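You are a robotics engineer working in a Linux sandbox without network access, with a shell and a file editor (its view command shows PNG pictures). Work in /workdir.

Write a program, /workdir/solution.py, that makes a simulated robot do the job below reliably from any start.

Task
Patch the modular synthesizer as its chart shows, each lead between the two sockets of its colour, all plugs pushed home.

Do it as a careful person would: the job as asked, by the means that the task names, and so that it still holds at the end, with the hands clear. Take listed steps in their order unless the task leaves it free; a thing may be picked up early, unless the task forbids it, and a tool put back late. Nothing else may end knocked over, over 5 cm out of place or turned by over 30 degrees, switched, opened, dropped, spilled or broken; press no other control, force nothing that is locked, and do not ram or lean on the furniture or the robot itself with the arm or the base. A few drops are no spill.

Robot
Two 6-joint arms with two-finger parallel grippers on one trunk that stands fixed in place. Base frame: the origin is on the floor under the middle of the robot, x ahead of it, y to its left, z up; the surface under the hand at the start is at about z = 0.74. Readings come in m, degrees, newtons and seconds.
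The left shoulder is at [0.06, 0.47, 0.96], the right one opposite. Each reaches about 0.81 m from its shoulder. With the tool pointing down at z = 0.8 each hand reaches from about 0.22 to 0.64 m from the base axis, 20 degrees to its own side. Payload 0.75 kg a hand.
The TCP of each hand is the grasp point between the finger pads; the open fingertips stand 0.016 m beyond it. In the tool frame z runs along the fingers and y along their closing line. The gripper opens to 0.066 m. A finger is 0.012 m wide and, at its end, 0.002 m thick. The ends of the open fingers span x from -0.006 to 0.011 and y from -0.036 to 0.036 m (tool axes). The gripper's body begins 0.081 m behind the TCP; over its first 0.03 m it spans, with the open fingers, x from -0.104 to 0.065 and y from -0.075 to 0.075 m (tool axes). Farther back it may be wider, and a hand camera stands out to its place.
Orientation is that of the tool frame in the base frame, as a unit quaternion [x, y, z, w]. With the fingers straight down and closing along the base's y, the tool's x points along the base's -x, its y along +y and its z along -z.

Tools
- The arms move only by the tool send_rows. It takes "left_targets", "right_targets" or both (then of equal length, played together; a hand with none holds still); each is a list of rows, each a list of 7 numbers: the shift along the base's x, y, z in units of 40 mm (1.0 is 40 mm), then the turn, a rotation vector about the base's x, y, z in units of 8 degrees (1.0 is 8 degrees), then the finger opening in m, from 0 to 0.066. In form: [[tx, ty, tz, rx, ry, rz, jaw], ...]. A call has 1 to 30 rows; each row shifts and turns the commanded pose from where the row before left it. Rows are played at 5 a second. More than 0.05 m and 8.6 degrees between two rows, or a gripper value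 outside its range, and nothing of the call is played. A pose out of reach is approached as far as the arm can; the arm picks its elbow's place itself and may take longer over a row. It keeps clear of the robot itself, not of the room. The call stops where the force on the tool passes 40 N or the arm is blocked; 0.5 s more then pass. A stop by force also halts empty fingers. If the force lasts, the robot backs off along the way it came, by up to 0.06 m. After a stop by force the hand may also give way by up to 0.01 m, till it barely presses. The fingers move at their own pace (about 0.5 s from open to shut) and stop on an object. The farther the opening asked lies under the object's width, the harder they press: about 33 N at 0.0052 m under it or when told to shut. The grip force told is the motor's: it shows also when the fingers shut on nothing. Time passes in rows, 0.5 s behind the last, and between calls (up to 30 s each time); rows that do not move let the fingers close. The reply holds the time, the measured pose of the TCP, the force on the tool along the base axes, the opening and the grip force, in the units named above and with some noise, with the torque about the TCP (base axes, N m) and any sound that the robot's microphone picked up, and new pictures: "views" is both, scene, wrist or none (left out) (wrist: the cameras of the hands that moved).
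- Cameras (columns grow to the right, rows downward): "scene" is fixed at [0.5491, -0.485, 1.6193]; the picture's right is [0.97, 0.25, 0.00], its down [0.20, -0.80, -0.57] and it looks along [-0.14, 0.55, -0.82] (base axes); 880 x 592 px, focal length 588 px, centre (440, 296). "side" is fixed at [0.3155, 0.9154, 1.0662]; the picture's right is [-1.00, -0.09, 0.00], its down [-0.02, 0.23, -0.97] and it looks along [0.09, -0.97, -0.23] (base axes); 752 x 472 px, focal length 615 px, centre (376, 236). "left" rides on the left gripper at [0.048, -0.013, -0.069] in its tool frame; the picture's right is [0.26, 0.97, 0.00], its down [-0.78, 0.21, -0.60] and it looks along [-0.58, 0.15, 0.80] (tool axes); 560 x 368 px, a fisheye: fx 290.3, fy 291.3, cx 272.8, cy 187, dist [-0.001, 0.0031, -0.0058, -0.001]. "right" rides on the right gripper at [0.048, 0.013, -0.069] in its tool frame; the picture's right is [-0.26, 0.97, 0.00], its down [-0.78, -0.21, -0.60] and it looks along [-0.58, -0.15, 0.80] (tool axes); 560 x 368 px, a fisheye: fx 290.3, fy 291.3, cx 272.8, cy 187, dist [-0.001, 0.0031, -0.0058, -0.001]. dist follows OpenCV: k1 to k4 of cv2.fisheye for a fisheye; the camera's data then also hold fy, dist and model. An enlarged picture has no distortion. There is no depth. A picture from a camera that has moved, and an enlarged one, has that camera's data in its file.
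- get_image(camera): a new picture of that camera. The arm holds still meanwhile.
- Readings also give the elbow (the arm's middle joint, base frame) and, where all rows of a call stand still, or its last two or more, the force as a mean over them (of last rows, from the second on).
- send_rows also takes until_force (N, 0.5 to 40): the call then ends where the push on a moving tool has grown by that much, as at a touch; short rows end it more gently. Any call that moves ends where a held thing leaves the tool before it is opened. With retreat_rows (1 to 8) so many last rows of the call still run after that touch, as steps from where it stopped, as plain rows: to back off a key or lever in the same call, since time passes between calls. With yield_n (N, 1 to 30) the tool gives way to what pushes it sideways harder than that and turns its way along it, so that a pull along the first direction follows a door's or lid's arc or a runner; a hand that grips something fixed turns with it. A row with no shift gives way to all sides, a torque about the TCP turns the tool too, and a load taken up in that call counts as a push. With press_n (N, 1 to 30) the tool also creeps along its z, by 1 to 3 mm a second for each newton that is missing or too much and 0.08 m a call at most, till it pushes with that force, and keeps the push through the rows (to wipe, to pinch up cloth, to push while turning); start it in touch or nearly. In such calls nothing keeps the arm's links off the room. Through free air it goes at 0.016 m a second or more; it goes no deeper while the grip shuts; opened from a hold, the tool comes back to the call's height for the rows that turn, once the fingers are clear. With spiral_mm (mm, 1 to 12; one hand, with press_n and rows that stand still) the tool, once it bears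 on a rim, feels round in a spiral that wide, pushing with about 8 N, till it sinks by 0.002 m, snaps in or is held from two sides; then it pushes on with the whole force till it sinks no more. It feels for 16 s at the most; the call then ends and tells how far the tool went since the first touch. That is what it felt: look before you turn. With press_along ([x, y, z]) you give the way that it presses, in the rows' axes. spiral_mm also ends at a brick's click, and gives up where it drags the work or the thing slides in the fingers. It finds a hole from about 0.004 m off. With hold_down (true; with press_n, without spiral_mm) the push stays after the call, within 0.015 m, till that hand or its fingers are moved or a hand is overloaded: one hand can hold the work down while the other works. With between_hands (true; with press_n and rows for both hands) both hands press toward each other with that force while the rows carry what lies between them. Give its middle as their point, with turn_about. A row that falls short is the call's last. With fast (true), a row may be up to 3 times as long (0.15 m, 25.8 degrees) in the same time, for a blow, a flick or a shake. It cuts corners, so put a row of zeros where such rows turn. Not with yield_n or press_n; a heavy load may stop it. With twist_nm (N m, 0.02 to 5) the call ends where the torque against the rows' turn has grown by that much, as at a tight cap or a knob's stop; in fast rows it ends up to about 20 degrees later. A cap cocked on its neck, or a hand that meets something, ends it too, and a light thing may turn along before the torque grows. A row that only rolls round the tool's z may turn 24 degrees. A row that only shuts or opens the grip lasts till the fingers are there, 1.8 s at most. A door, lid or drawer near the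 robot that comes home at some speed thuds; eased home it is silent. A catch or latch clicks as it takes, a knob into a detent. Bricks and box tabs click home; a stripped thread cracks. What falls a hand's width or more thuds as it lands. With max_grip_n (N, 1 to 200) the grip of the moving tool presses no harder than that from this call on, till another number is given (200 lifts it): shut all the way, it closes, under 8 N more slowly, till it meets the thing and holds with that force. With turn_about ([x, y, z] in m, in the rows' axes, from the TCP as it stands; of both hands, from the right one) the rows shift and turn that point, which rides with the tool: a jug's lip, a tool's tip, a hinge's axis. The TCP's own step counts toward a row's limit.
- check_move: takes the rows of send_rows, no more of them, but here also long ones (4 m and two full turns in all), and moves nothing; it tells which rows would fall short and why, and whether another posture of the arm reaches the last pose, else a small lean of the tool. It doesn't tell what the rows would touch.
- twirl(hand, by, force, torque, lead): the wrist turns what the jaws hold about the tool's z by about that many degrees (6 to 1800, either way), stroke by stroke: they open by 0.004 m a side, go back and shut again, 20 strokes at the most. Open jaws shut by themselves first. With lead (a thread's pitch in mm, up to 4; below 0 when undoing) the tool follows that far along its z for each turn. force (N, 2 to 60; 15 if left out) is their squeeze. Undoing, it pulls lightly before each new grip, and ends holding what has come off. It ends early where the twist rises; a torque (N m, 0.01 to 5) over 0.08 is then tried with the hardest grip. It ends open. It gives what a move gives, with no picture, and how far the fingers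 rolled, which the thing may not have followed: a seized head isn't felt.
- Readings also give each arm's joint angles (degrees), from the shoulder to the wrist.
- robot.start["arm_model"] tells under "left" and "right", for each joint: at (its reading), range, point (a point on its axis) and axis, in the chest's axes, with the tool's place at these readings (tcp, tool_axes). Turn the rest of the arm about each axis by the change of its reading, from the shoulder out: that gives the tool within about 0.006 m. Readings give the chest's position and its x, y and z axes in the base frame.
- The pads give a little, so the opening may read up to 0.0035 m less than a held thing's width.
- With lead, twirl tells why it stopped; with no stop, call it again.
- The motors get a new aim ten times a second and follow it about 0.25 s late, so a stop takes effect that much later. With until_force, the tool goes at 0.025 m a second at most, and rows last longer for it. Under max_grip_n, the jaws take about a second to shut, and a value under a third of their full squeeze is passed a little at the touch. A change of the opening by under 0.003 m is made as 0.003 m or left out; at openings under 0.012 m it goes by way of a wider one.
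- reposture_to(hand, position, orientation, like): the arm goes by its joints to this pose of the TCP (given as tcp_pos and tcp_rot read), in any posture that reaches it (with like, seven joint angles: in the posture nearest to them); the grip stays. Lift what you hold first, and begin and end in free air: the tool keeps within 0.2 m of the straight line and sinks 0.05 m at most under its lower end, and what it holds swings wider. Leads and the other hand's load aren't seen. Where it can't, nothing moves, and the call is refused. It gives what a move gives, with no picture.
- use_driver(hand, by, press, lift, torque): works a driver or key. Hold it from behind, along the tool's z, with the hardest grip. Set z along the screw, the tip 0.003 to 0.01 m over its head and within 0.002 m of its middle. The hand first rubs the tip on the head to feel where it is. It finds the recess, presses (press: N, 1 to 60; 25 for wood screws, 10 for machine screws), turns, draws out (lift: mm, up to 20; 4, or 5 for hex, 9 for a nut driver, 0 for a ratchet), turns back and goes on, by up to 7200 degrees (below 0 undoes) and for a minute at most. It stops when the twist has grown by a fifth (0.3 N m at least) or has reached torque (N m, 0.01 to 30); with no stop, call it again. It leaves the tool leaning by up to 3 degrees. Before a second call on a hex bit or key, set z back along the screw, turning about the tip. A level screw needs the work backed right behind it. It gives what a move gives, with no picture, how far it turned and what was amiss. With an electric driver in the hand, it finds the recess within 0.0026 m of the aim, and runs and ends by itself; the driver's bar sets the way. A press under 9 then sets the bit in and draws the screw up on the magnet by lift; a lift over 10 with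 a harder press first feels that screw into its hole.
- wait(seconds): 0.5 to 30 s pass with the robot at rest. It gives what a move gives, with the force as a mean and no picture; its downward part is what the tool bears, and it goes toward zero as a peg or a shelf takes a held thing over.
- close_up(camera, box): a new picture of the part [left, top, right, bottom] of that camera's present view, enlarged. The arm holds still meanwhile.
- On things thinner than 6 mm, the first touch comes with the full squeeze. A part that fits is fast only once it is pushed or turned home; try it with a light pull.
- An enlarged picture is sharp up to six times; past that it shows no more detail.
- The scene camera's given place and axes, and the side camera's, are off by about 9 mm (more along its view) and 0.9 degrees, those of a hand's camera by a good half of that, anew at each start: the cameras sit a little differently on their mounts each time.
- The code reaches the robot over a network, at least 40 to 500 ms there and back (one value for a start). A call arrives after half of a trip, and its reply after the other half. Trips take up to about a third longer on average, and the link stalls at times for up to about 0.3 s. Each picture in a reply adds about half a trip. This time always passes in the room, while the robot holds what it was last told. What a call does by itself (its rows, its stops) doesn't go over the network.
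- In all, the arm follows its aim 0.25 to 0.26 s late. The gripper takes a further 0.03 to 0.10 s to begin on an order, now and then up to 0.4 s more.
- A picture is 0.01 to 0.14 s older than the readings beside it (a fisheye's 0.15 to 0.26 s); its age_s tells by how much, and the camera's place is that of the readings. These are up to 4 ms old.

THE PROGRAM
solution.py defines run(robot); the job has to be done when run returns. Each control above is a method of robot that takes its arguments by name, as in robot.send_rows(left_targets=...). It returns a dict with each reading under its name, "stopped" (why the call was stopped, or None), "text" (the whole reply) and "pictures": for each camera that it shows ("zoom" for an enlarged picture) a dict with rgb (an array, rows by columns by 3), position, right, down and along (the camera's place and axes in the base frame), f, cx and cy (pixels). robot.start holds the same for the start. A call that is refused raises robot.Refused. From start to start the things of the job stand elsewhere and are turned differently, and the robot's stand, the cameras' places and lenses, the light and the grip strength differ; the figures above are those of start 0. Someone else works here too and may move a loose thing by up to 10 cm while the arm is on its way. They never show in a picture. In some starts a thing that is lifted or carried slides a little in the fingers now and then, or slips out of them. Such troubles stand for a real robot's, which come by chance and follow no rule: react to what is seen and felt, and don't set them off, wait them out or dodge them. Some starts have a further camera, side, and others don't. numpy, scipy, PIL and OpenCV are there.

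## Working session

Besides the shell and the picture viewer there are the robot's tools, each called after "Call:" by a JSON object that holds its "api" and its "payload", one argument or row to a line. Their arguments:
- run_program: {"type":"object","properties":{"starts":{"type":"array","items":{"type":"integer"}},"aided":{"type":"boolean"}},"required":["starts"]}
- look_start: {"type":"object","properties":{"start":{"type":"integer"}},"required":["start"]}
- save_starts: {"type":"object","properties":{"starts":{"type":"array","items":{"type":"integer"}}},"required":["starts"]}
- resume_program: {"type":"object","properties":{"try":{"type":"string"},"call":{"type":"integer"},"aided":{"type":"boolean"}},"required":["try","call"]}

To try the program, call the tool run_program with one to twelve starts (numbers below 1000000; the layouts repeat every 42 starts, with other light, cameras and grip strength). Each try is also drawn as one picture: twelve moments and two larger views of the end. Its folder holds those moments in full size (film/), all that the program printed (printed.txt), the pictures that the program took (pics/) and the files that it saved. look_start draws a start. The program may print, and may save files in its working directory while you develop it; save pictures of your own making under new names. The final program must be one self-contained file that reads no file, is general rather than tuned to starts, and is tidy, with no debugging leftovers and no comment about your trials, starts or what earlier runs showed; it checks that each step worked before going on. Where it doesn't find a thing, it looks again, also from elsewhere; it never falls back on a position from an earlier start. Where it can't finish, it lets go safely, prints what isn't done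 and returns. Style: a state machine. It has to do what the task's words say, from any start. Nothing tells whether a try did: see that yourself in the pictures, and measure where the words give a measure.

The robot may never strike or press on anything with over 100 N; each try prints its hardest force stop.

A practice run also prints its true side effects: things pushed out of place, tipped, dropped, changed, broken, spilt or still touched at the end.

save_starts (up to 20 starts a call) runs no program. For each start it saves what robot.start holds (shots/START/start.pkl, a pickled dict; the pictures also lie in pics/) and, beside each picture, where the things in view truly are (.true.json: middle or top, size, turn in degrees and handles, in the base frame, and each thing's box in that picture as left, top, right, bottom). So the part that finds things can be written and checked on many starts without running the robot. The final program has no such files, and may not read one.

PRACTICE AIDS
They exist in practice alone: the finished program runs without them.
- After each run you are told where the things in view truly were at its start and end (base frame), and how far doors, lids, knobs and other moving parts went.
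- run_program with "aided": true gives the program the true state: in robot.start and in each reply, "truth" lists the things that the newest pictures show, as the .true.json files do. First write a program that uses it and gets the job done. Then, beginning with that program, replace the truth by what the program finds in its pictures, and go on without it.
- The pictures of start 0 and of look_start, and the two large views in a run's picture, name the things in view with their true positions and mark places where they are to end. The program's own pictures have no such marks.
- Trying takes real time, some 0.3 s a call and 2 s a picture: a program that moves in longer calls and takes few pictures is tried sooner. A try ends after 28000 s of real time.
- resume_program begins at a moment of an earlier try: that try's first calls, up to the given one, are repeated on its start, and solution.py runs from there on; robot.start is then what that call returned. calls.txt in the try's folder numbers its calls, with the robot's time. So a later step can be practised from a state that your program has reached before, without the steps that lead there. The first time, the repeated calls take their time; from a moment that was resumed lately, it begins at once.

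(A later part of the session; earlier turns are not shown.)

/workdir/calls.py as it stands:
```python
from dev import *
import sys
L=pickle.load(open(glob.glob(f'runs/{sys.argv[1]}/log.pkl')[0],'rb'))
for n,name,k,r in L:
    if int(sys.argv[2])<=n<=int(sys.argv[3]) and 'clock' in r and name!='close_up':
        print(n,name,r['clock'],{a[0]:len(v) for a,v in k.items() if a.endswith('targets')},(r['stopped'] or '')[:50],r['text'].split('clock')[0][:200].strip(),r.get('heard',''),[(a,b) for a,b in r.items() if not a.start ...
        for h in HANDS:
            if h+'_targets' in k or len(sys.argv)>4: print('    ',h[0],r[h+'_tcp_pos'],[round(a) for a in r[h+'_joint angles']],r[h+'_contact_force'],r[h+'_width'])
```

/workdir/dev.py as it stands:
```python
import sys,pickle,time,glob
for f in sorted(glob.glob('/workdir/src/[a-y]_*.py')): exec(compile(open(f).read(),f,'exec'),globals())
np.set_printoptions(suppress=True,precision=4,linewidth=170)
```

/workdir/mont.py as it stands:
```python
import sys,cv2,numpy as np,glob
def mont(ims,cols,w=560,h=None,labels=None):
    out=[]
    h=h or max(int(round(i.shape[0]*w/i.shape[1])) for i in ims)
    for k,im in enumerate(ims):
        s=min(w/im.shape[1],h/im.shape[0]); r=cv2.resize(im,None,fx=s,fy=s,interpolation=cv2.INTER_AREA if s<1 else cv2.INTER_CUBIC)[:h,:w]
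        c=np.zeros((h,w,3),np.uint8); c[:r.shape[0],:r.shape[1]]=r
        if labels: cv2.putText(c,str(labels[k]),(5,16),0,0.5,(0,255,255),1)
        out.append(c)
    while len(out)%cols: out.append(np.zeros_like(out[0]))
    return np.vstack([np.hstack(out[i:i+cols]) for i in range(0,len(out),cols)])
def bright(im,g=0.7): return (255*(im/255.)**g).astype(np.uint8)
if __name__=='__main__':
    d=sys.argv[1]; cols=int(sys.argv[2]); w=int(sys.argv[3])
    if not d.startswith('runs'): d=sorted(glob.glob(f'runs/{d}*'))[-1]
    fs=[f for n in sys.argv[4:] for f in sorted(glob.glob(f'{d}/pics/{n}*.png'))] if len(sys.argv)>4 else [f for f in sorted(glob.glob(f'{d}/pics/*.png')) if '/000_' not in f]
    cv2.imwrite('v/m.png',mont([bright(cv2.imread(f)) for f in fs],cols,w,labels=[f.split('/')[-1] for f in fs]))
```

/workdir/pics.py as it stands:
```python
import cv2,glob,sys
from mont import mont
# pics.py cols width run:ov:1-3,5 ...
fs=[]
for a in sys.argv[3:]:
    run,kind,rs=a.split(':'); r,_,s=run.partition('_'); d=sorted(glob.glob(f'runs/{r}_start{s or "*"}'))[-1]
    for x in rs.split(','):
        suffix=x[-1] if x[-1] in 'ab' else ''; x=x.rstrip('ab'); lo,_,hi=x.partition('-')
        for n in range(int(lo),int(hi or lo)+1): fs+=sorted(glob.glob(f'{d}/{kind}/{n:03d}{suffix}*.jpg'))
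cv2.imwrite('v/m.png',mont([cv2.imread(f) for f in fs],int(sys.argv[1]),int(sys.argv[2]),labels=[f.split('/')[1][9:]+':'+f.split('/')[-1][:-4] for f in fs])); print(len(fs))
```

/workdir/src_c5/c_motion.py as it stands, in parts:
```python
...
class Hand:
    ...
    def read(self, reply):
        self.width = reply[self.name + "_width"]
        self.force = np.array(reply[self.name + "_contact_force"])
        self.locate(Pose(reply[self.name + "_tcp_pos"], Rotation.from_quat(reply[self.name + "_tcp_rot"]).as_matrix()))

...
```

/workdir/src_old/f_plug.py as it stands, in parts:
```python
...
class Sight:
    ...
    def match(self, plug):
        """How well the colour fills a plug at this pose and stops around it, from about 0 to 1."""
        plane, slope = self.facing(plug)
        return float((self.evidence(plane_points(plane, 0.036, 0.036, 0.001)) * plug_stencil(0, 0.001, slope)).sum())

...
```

View /workdir/v/m.png

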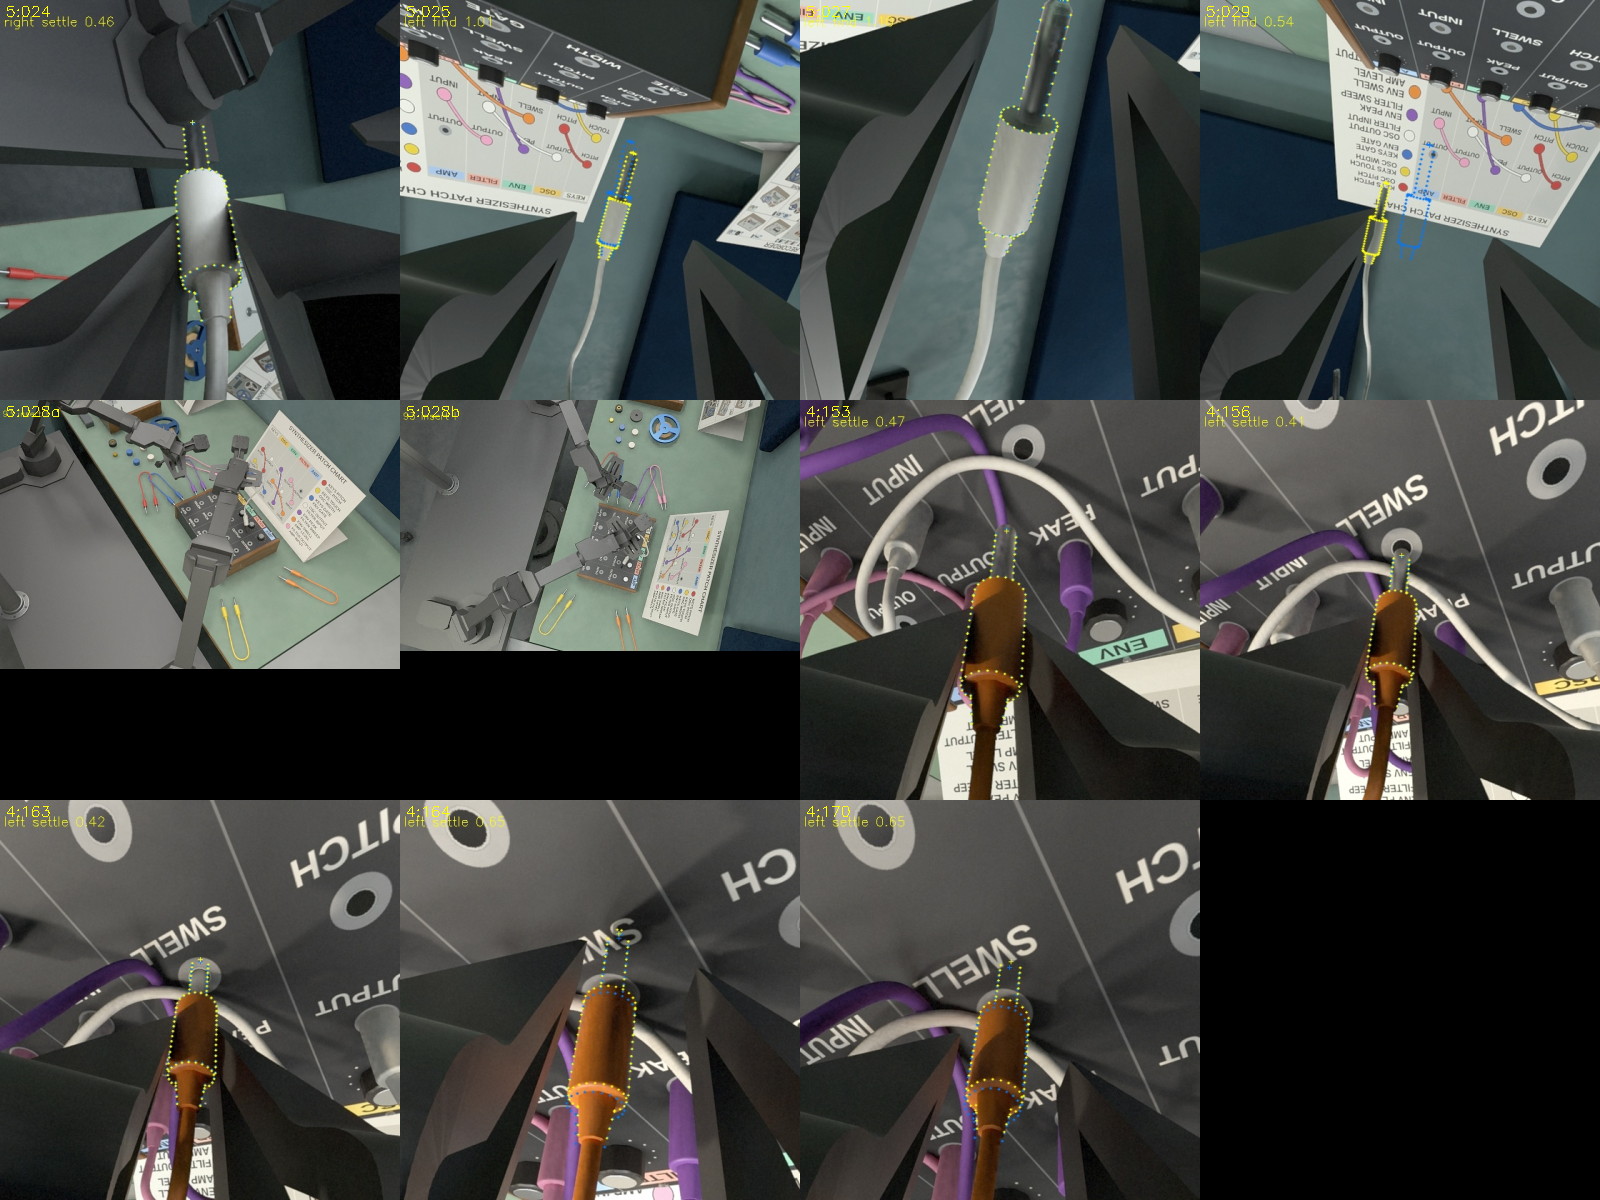

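```bash
cd /workdir && f(){ grep -v climb runs/026_start$1/notes.txt | grep -B$2 -A$3 -m$4 '^!!' | cut -c1-110; }; echo S1; f 1 9 2 6; echo; echo S3; f 3 11 2 7; echo S6; f 6 5 3 7
```

```text
S1
   131 width 12.6
   132 held right [10.7 -0.2 24.5] 21.9 0.72 12.6
379 catch orange t=788 real=1047
   132 catch 0.0 [13.3 3.3 194] [305 -210 1066]
   133 hanging off by [21.7 9.8 5.7] [-0.04 0.05 -1.00]
   134 take 40.0 [-5.5 5.4 -25.2] 0.85
   135 take 0.0 [1.5 -6.5 -1.9] 0.98
   136 take 0.0 [5.8 -3.3 -8.5] 0.97
   137 take 0.0 [-2.3 5.2 5.0] 0.96
!! 391 catch: the left hand does not get at the pin
393 recover orange t=819 real=1099
395 catch orange t=823 real=1103
--
   160 tip [-0.5 -0.2 -13.7] rings 0.8 panel [1.5 -0.2 2.6]
452 push_home orange t=934 real=1286
   160 push 16 [-0.1 -1.1 11.7] 0
   160 push 21 [0.0 -1.0 10.9] 0
   160 push 24 [0.1 -1.1 10.1] 0
   160 push 27 [0.2 -1.0 9.1] 0
   160 push 30 [-0.3 -1.5 5.1] 0
   160 push 30 [-0.2 -1.5 0.5] 0
   161 after [-0.4 -0.0 2.2] 0.92
!! 462 push_home: the plug is not home
464 recover orange t=953 real=1311
468 regrip orange t=961 real=1314
--
   205 held right [10.5 -0.7 26.1] 25.0 0.41 12.6
   205 tip [0.2 -0.0 -12.1] rings 2.1 panel [-0.3 -4.2 2.5]
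583 push_home red t=1187 real=1647
   205 push 16 [1.0 -0.7 10.9] 0
   205 push 21 [1.3 -1.3 -0.9] 1
   206 after [-0.73 0.11 0.57] 0.80
594 pick yellow t=1202 real=1676
   208 lying
   209 lying [672 -90.8 750 -27.4 51.3] [636 -69.4 748 143 48.3]
!! 599 pick: the yellow lead lies out of reach
601 recover yellow t=1220 real=1695
601 pick yellow t=1220 real=1695
   211 lying
   212 lying [670 -90.0 750 -28.3 49.3]
!! 607 pick: the yellow lead lies out of reach
609 recover yellow t=1242 real=1713
609 pick yellow t=1242 real=1713
--
   225 catch 0.0 [0.00 0.00 0.00] [337 99.2 943]
   226 hanging off by [-0.4 -24.9 0.4] [-0.05 -0.00 -1.00]
   227 take 40.0 [2.5 -2.2 -36.5] 1.33
   228 take 0.0 [-0.3 -1.8 0.4] 1.27
   228 width 4.8
652 insert yellow t=1356 real=1851
   228 insert (1, 2) 0.0 heading -59.1 [-30.5 -202 144]
   229 held left [12.1 0.3 25.6] 25.1 0.21 12.6
655 find_hole yellow t=1369 real=1875
!! 656 find_hole: the plug slipped out of the right hand
658 recover yellow t=1372 real=1884
663 catch yellow t=1381 real=1897

S3
   106 width 4.8
301 let_hang pink t=497 real=664
   106 let hang 0.0
305 hand_over pink t=512 real=684
   107 held left [-17.9 -0.0 6.5] 79.3 0.03 4.8
   107 pass 0.0 [242 -56.0 1193] [-0.90 0.21 -0.38]
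   108 seen off by [-1.0 -6.0 0.4] -3.9
   109 take 20.0 [-9.0 -1.7 -38.6] 0.78
   110 take 0.0 [-12.5 -5.9 -22.9] 0.82
   111 take 0.0 [-11.3 -6.8 -14.5] 0.80
   112 take 0.0 [-9.8 -5.9 -15.0] 0.79
!! 318 hand_over: the right hand does not get at the barrel
320 recover pink t=536 real=729
322 hand_over pink t=538 real=733
   114 held left [-17.9 -0.0 6.5] 79.3 0.03 4.8
   114 pass 0.0 [263 -75.4 1294] [-0.84 0.08 0.54]
!! 324 hand_over: the plug slipped out of the left hand
326 recover pink t=545 real=749
330 pick orange t=550 real=755
--
   144 tip [1.2 -1.1 -9.6] rings 0.6 panel [-2.5 4.0 5.9]
   145 held left [14.9 0.2 24.4] 36.0 0.24 12.2
   145 tip [1.4 -1.5 -12.0] rings 0.6 panel [-2.4 4.2 5.9]
398 push_home orange t=665 real=910
   145 push 16 [0.5 -0.3 16.4] 0
   145 push 21 [0.2 -0.1 16.2] 0
   145 push 24 [0.2 -0.0 16.1] 0
   145 push 27 [0.4 -0.1 15.2] 0
   145 push 30 [-0.2 0.1 13.3] 0
   145 push 30 [-0.3 0.2 12.9] 0
   146 after [1.6 0.7 19.3] 0.78
!! 408 push_home: the plug is not home
410 recover orange t=679 real=942
415 regrip orange t=685 real=949
   149 take 0.0 [0.68 0.95 -0.42] 0.61
   149 width 12.7
419 push_home orange t=688 real=955
   149 push 16 [0.6 -0.4 17.4] 0
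   149 push 21 [0.8 -1.0 15.9] 0
   149 push 24 [0.9 -1.4 12.8] 0
   149 push 27 [1.2 -1.7 11.1] 0
   149 push 30 [1.4 -1.6 9.7] 0
   149 push 30 [1.4 -1.7 9.4] 0
   150 after [0.9 -1.2 11.3] 0.58
!! 429 push_home: the plug is not home
431 recover orange t=703 real=984
433 regrip orange t=705 real=987
   153 take 0.0 [0.6 0.8 -4.5] 0.57
   154 take 0.0 [0.39 -0.58 0.03] 0.60
   154 width 12.5
439 push_home orange t=711 real=996
   154 push 16 [1.0 -1.6 9.0] 0
   154 push 21 [1.1 -1.6 8.8] 0
   154 push 24 [1.2 -1.4 5.4] 0
!! 443 push_home: stopped in row 4 (left hand): the force on the tool passed its limit at 40 N (the readings a
445 recover orange t=717 real=1010
445 push_home orange t=717 real=1010
--
   219 tip [-1.5 0.1 -14.4] rings 0.5 panel [0.9 0.1 1.6]
614 push_home red t=968 real=1394
   219 push 16 [-1.6 0.2 12.7] 0
   219 push 21 [-1.7 0.5 11.5] 0
   219 push 24 [-1.8 0.7 8.4] 0
   219 push 27 [-2.7 0.8 0.1] 1
   220 after [-1.2 0.5 1.7] 0.75
627 pick yellow t=982 real=1419
   222 lying
   223 lying
   224 lying
!! 634 pick: the yellow lead is nowhere to be seen
636 recover yellow t=999 real=1437
636 pick yellow t=999 real=1438
   226 lying
   227 lying
   228 lying
!! 644 pick: the yellow lead is nowhere to be seen
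646 recover yellow t=1020 real=1457
646 pick yellow t=1020 real=1457
S6
    18 take 0.0 [0.48 -0.93 0.39] 0.73
    18 width 12.6
    19 held left [12.5 0.3 22.9] 29.9 0.43 12.6
76 catch white t=165 real=153
    19 catch 0.0 [0.00 0.00 0.00] [323 -57.7 916]
!! 78 catch: the right hand did not arrive
80 recover white t=174 real=164
82 catch white t=177 real=166
    20 catch 0.0 [0.00 0.00 0.00] [323 -57.9 916]
!! 83 catch: the right hand did not arrive
85 recover white t=180 real=171
87 catch white t=182 real=172
    21 catch 0.0 [0.00 0.00 0.00] [323 -58.1 916]
!! 88 catch: the right hand did not arrive
90 recover white t=189 real=181
95 catch white t=196 real=187
    22 catch 0.0 [0.00 0.00 0.00] [323 -58.5 915]
--
    89 push 21 [0.1 -0.6 2.9] 0
    89 push 24 [0.71 -0.51 -0.74] 1
    90 after [-0.41 -0.53 0.69] 0.86
280 pick pink t=512 real=621
    93 lying [551 111 744 -118 65.7] [586 90.7 746 -119 64.4] [735 -163 744 -53.0 45.6]
!! 283 pick: the pink lead lies out of reach
285 recover pink t=521 real=632
287 pick orange t=528 real=635
    96 lying [524 -316 746 83.3 74.8] [564 -322 746 83.2 74.8]
--
   148 take 40.0 [5.3 -2.0 -25.3] 1.19
   149 take 0.0 [-0.2 1.9 -0.0] 1.11
   149 width 4.8
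440 insert red t=830 real=1022
   149 insert (0, 0) 0.0 heading -25.8 [17.8 -216 112]
!! 441 insert: stopped in row 13 (right hand): the force on the tool passed its limit at 40 N (the readings ar
443 recover red t=837 real=1035
443 insert red t=837 real=1035
   150 insert (0, 0) 0.0 heading -52.1 [3.8 -208 129]
--
   222 take 0.0 [1.3 0.9 1.7] 0.47
   222 width 12.6
   223 held left [11.7 -0.0 22.0] 30.0 -0.16 12.6
649 catch blue t=1198 real=1563
   223 catch 0.0 [-42.8 12.0 150] [370 157 1008]
!! 654 catch: the hanging plug cannot be seen
656 recover blue t=1224 real=1609
658 catch blue t=1228 real=1613
   225 catch 0.0 [0.00 0.00 0.00] [372 157 1007]
!! 661 catch: the hanging plug cannot be seen
663 recover blue t=1238 real=1633
665 catch blue t=1242 real=1637
   227 catch 0.0 [0.00 0.00 0.00] [373 157 1007]
```

```bash
cd /workdir && python pics.py 4 400 026_3:ov:108,110,145,146,222,223,224 026_3:pk:113a,115a 026_6:ov:223,224 026_6:pk:225 026_6:pk:20a 026_1:ov:229,209; python calls.py 026_start6 76 79 both | cut -c1-200;  python calls.py 026_start6 440 442 both | cut -c1-200
```

```text
16
77 send_rows 172.8 {'r': 28}    []
     l [0.3573, -0.0374, 1.2059] [78, 34, 0, 62, -110, 80, -22] [-1.4, 7.2, -0.4] 0.0126
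     r [-0.0075, -0.0788, 1.1177] [109, 0, 0, 82, -19, 88, 79] [1.4, -1.1, 1.6] 0.0398
78 send_rows 174.5 {'r': 28}    []
     l [0.3573, -0.0374, 1.2058] [78, 34, 0, 62, -110, 80, -22] [-1.7, 7.0, 0.5] 0.0126
     r [-0.0041, -0.0752, 1.1046] [109, 2, 0, 82, -20, 88, 81] [1.0, 0.1, 2.1] 0.0398
440 send_rows 830.5 {'r': 2}    []
     l [0.2938, 0.0237, 1.2392] [40, 10, 0, 78, 83, 73, 38] [0.2, 0.6, -0.7] 0.0126
     r [0.3249, 0.0626, 0.9554] [82, 54, 0, 50, -74, 87, 101] [1.5, 5.9, -0.3] 0.0048
441 send_rows 837.2 {'l': 21, 'r': 21} stopped in row 13 (right hand): the force on the t   [('stops so far', '1, the hardest at 40 N')]
     l [0.3751, 0.0866, 1.132] [35, 7, 0, 82, 47, 66, 50] [6.2, -5.1, 3.8] 0.0124
     r [0.3907, 0.0141, 0.9588] [72, 44, 0, 59, -57, 77, 67] [-4.1, -13.2, -2.5] 0.0048
```

View /workdir/v/m.png

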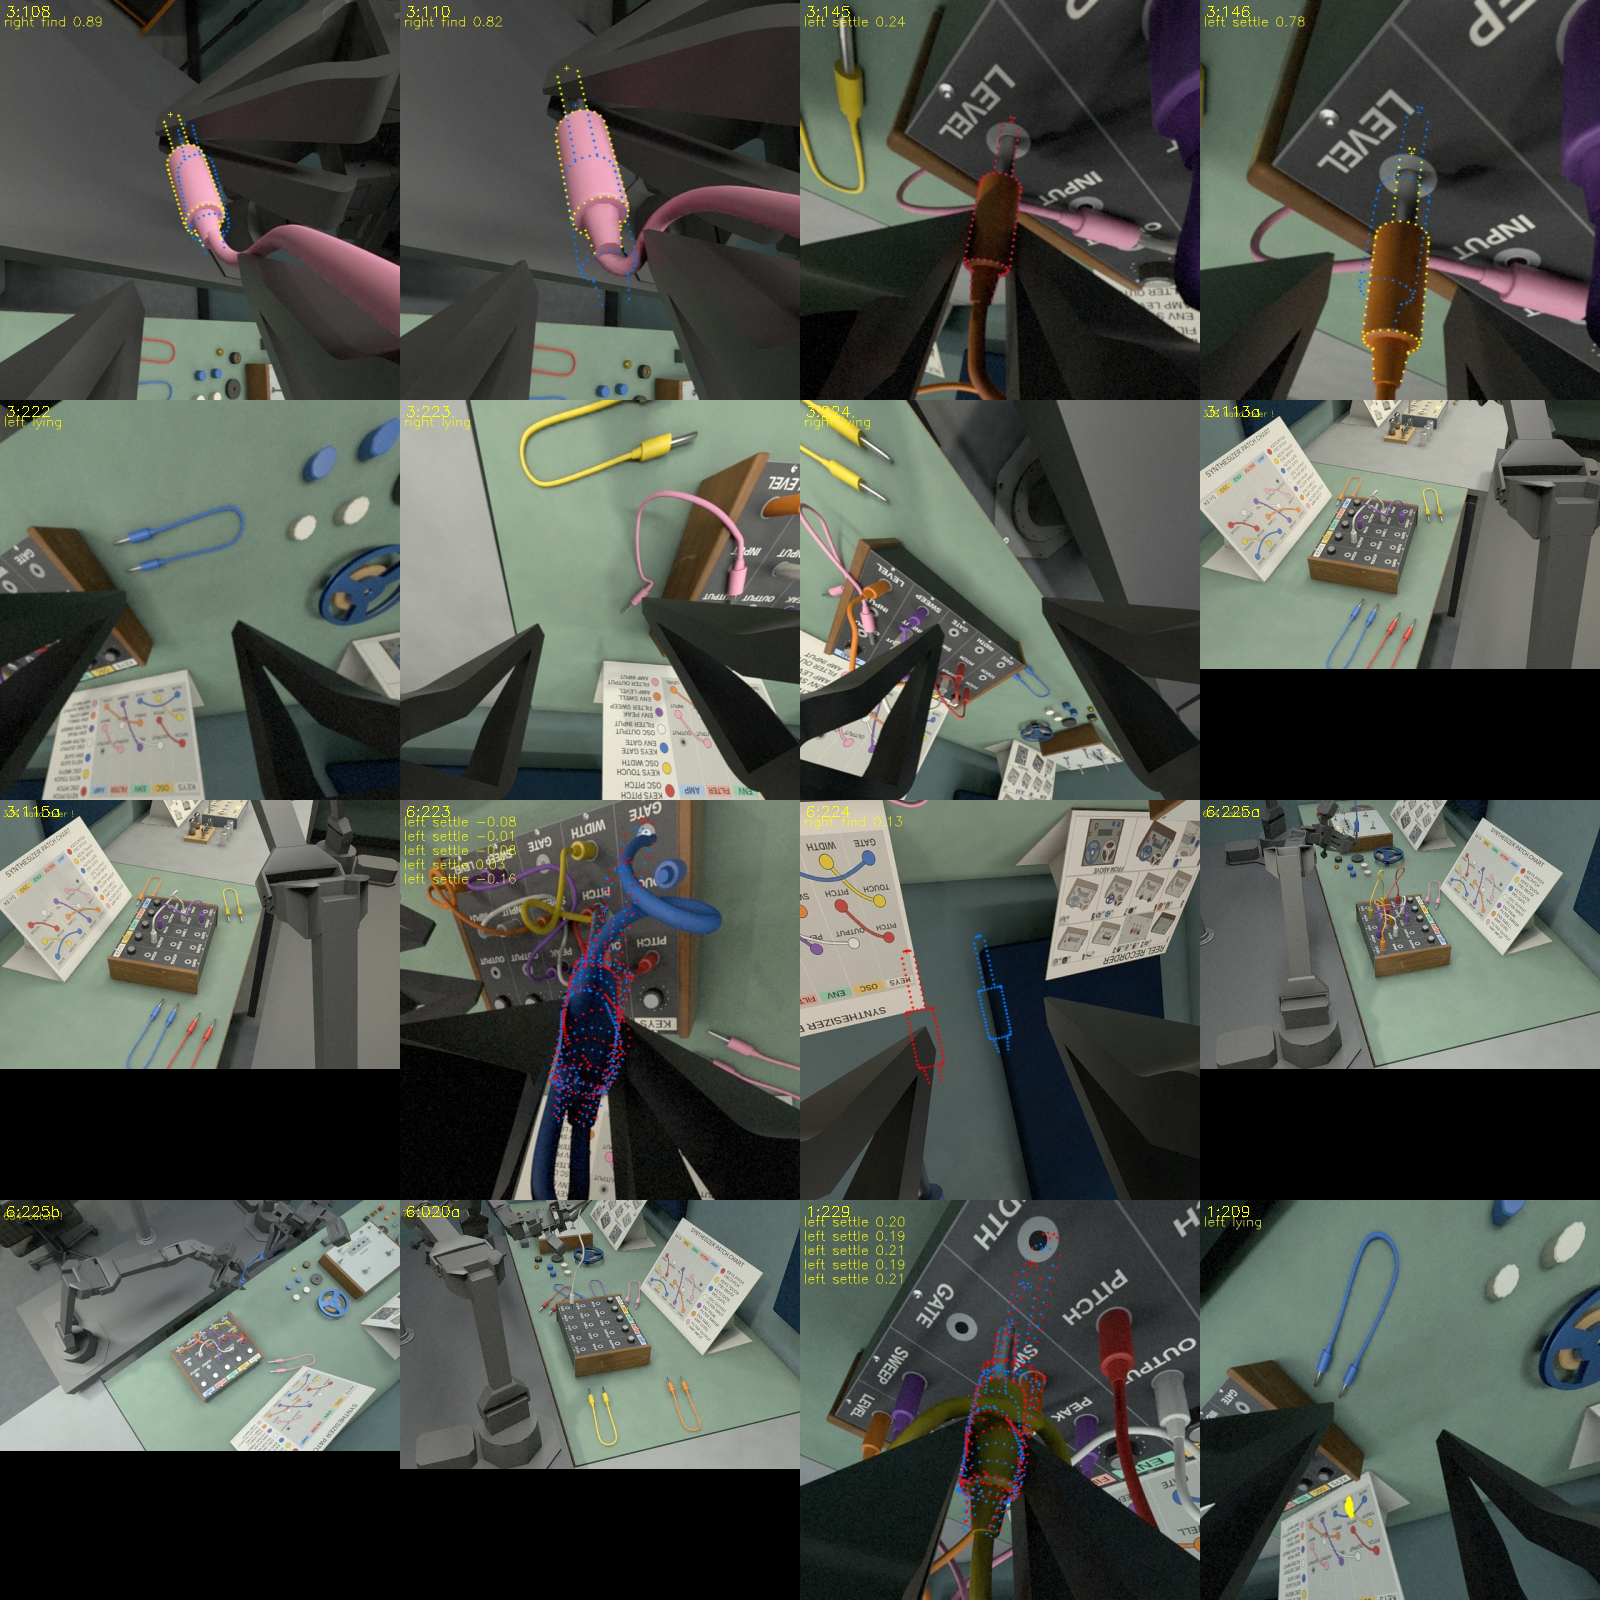

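```bash
cd /workdir
python - <<'E'
import re,glob,cv2
from mont import mont
fs=[]
for d in ['026_start1','026_start3','026_start6','026_start4','025_start0']:
    L=open(f'runs/{d}/notes.txt').read().split('\n'); k=0
    for i,l in enumerate(L):
        if re.match(r'\d+ push_home',l) and ' tip ' in L[i-1]:
            k+=1
            if k>2: fs.append(f'runs/{d}/ov/{int(L[i-1].split()[0]):03d}.jpg')
print(len(fs))
ims=[cv2.imread(f)[60:400,110:450] for f in fs]
cv2.imwrite('v/m.png',mont(ims,9,200,labels=[f.split('/')[1][9:]+':'+f.split('/')[-1][:-4] for f in fs]))
E
```

```text
47
```

View /workdir/v/m.png

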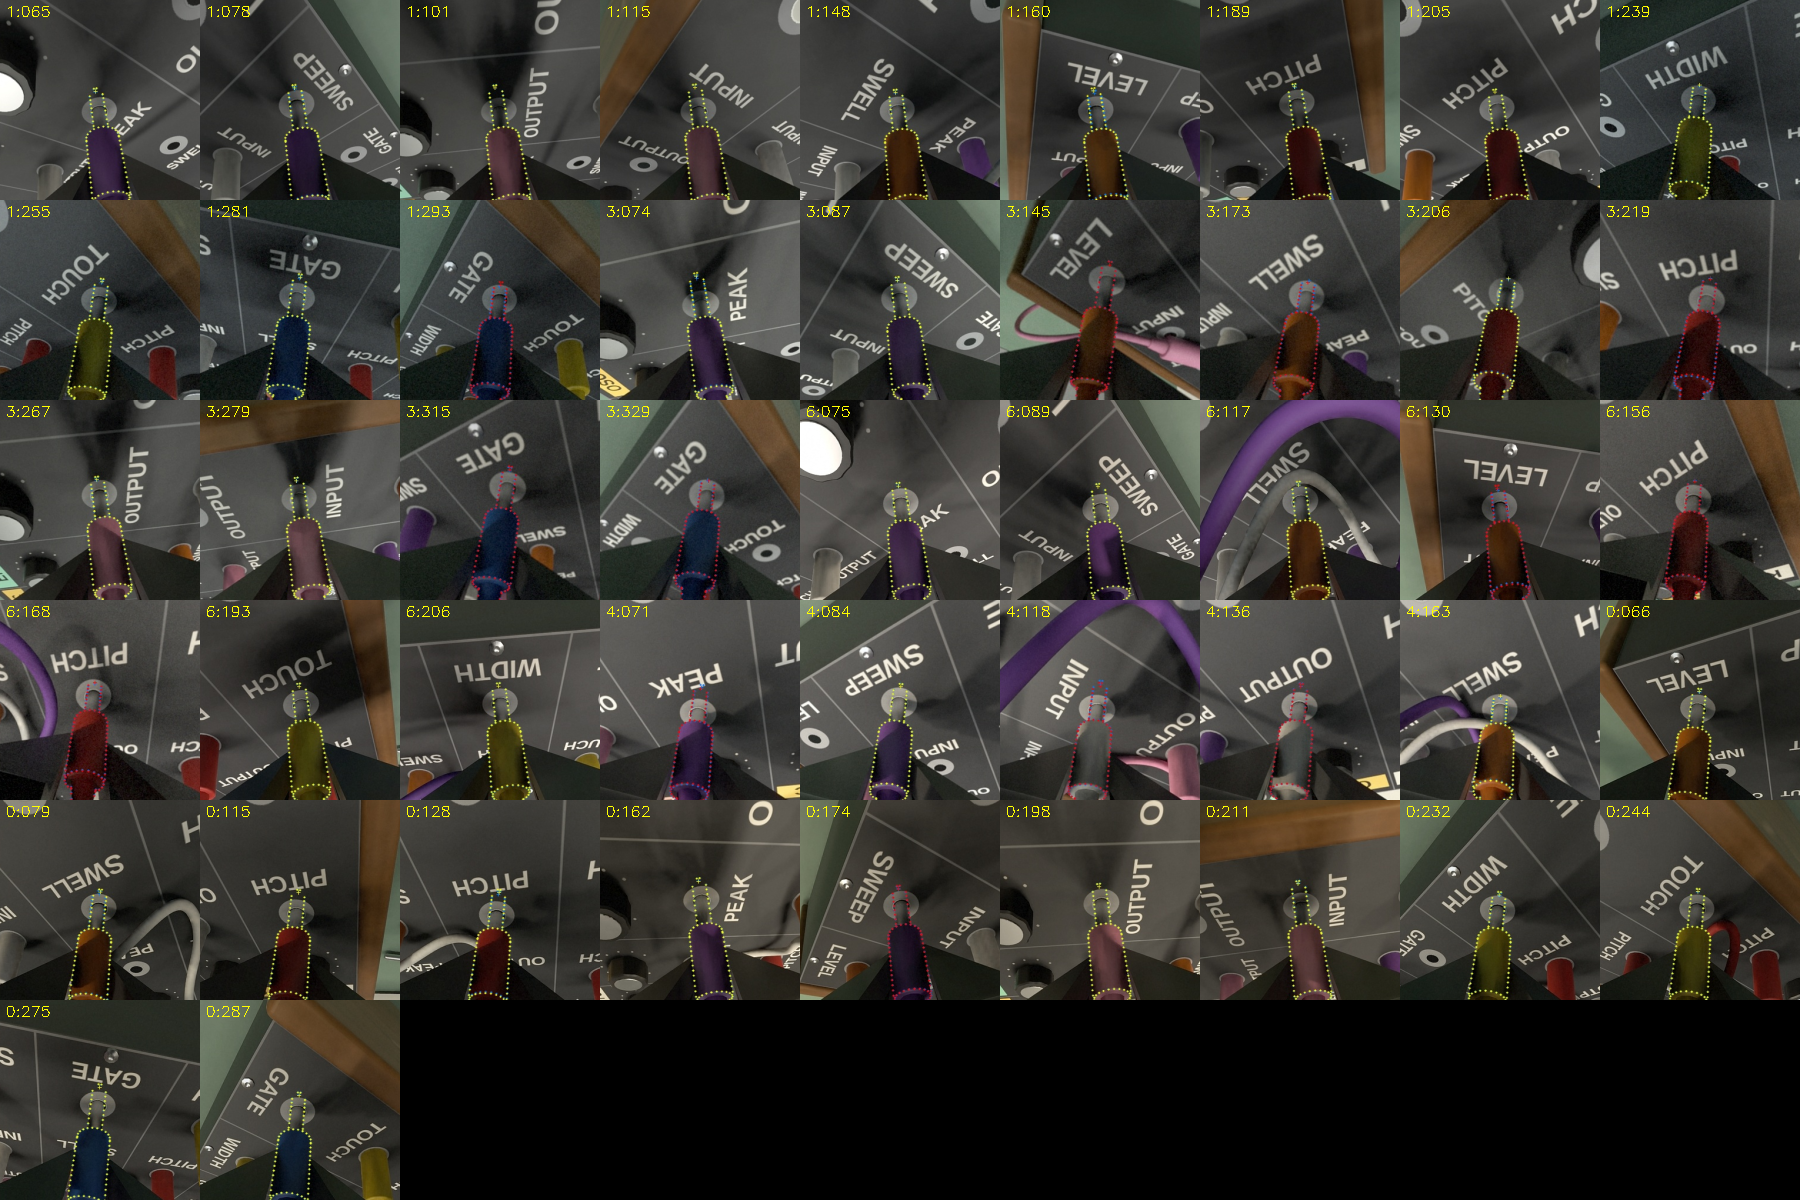

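View /workdir/runs/026_start1/film.png

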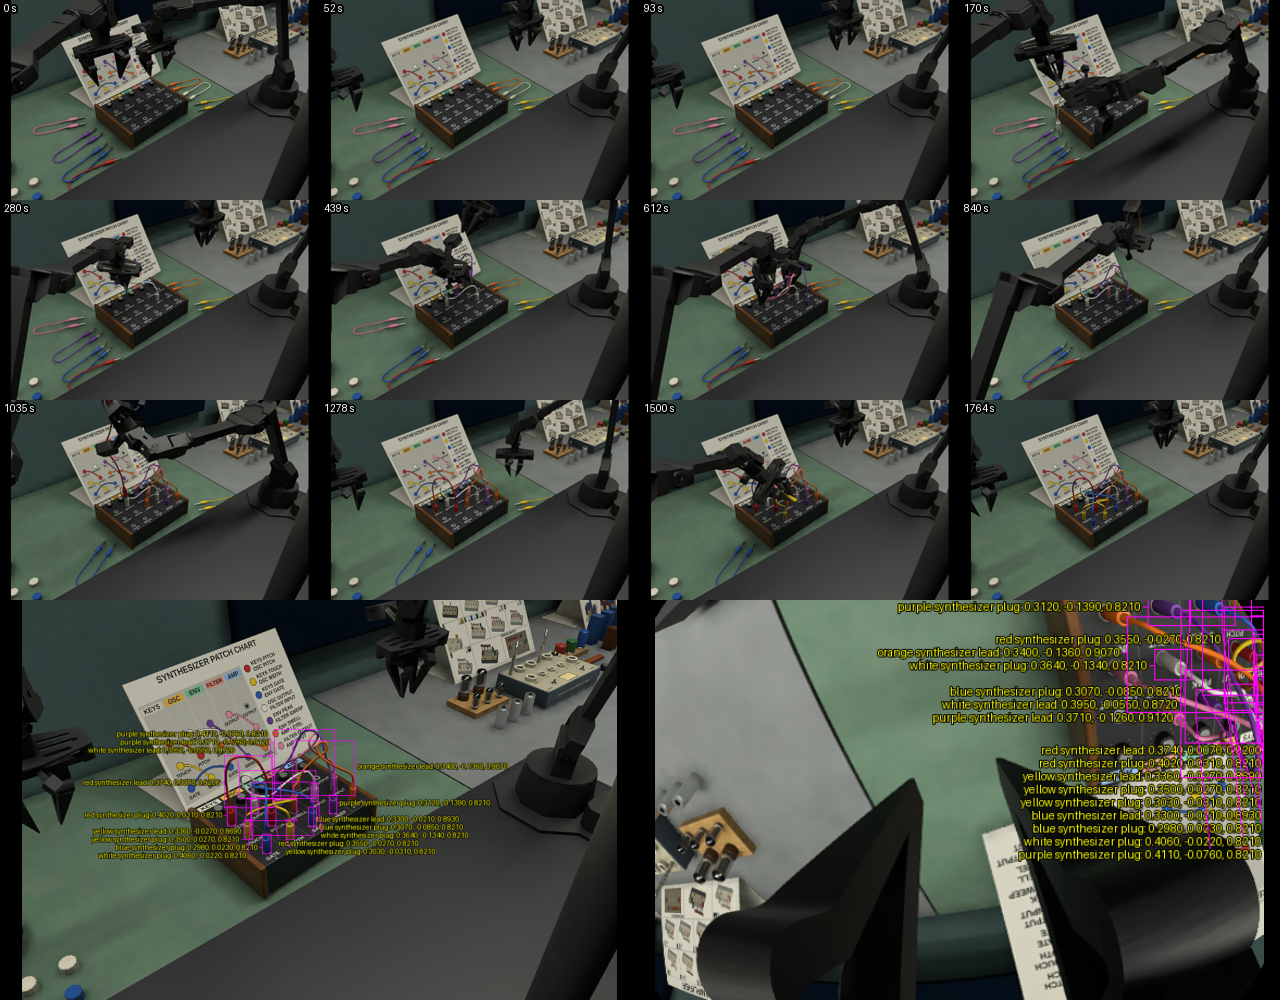

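```bash
cd /workdir && python - <<'E'
import re,glob,cv2
from mont import mont
fs=[]
for d,suf,ks in [('026_start6','b',[1,2,3,4,5]),('026_start4','a',[1,2,3,4,5])]:
    L=open(f'runs/{d}/notes.txt').read().split('\n'); 
    ns=[int(l.split()[0]) for l in L if ' after ' in l]
    for k in ks:
        c=sorted(glob.glob(f'runs/{d}/pk/{ns[k]+1:03d}*.jpg')); print(c); fs.append(c[0])
ims=[cv2.imread(f) for f in fs]
ims=[i[60:430,90:460] for i in ims]
cv2.imwrite('v/m.png',mont(ims,5,370,labels=[f.split('/')[1][9:]+':'+f.split('/')[-1][:-4] for f in fs]))
E
```

```text
Traceback (most recent call last):
  File "<stdin>", line 6, in <module>
ValueError: invalid literal for int() with base 10: '!!'
```

View /workdir/v/m.png

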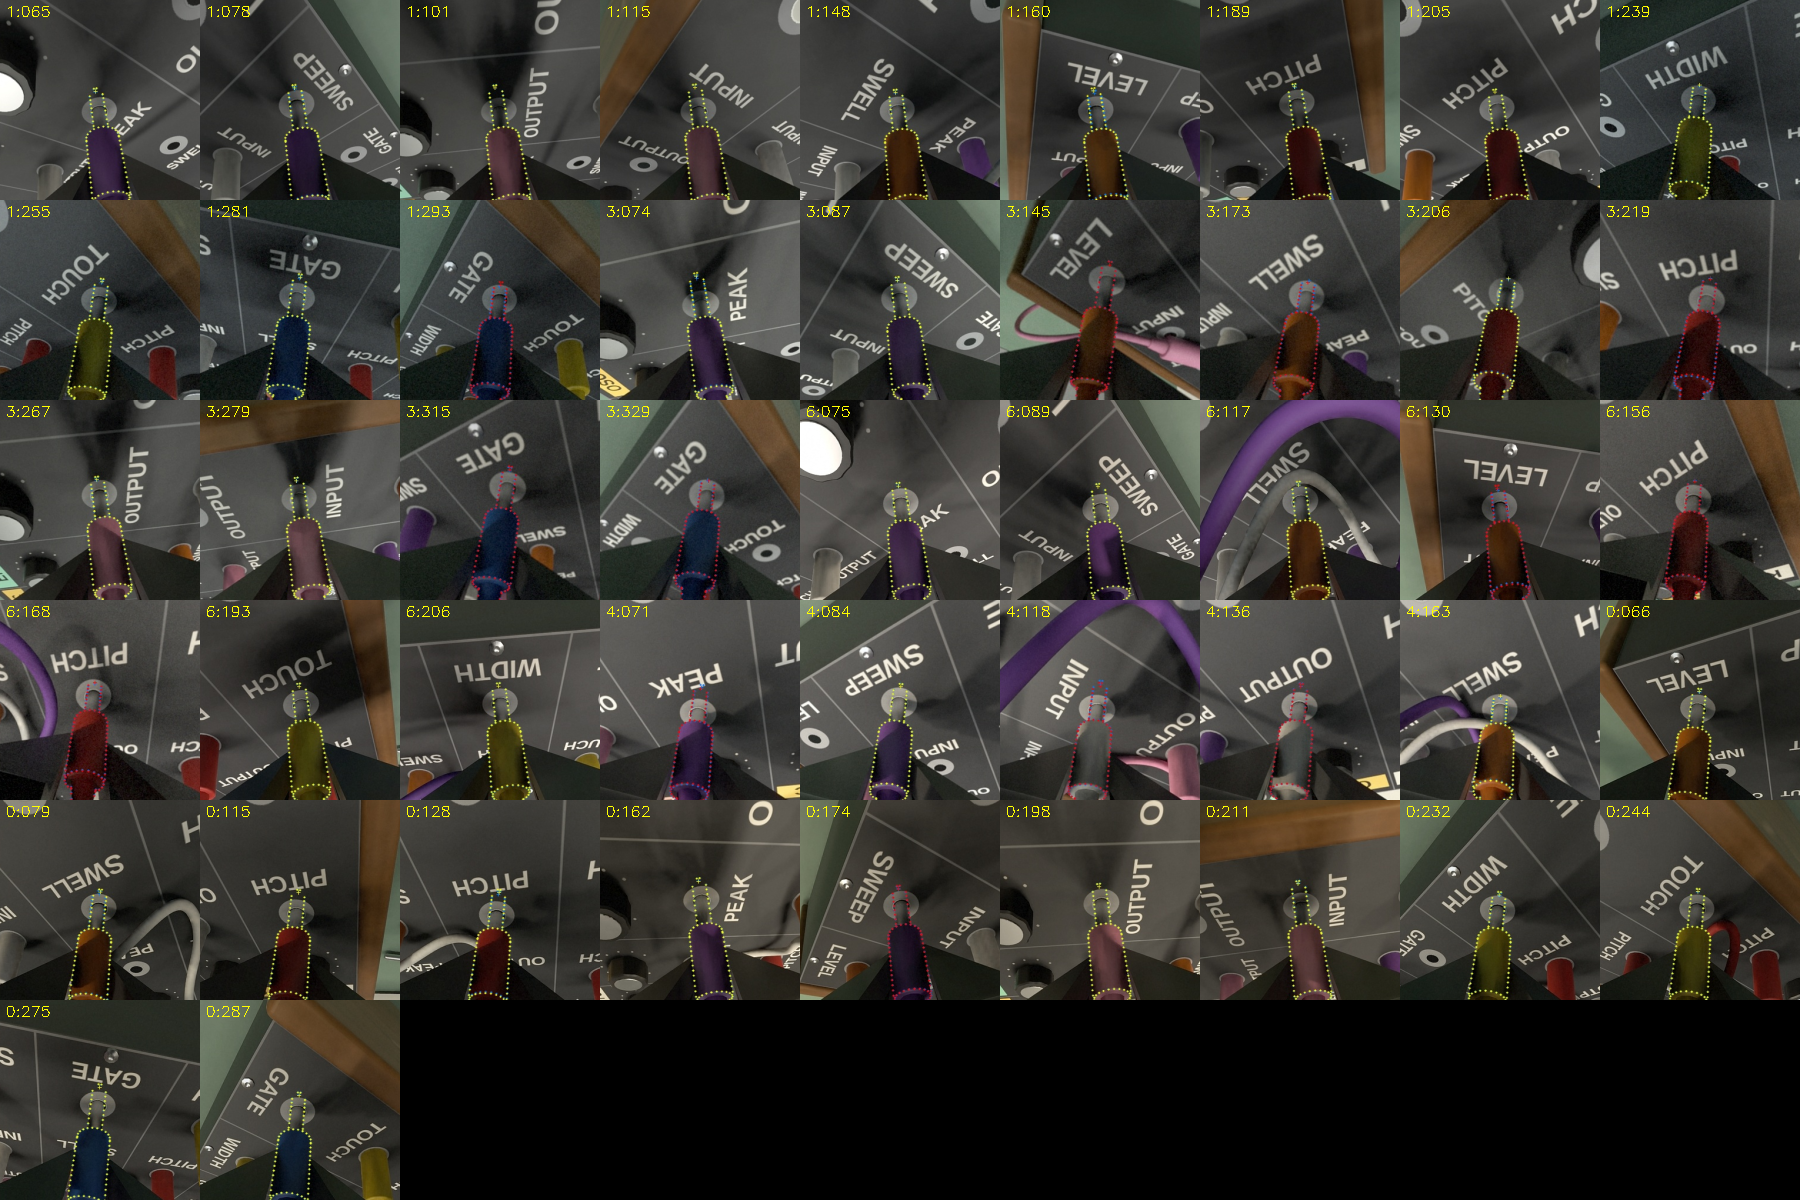

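```bash
cd /workdir && python - <<'E'
import re,glob,cv2
from mont import mont
fs=[]
for d,suf,ks in [('026_start6','b',[1,2,3,4,5]),('026_start4','a',[1,2,3,4,5])]:
    L=open(f'runs/{d}/notes.txt').read().split('\n'); 
    ns=[int(l.split()[0]) for l in L if re.match(r' +\d+ after ',l)]
    for k in ks:
        c=sorted(glob.glob(f'runs/{d}/pk/{ns[k]+1:03d}*.jpg')); fs.append(c[0])
ims=[cv2.imread(f) for f in fs]
ims=[i[60:430,90:460] for i in ims]
cv2.imwrite('v/m.png',mont(ims,5,330,labels=[f.split('/')[1][9:]+':'+f.split('/')[-1][:-4] for f in fs])); print(len(fs))
E
```

```text
10
```

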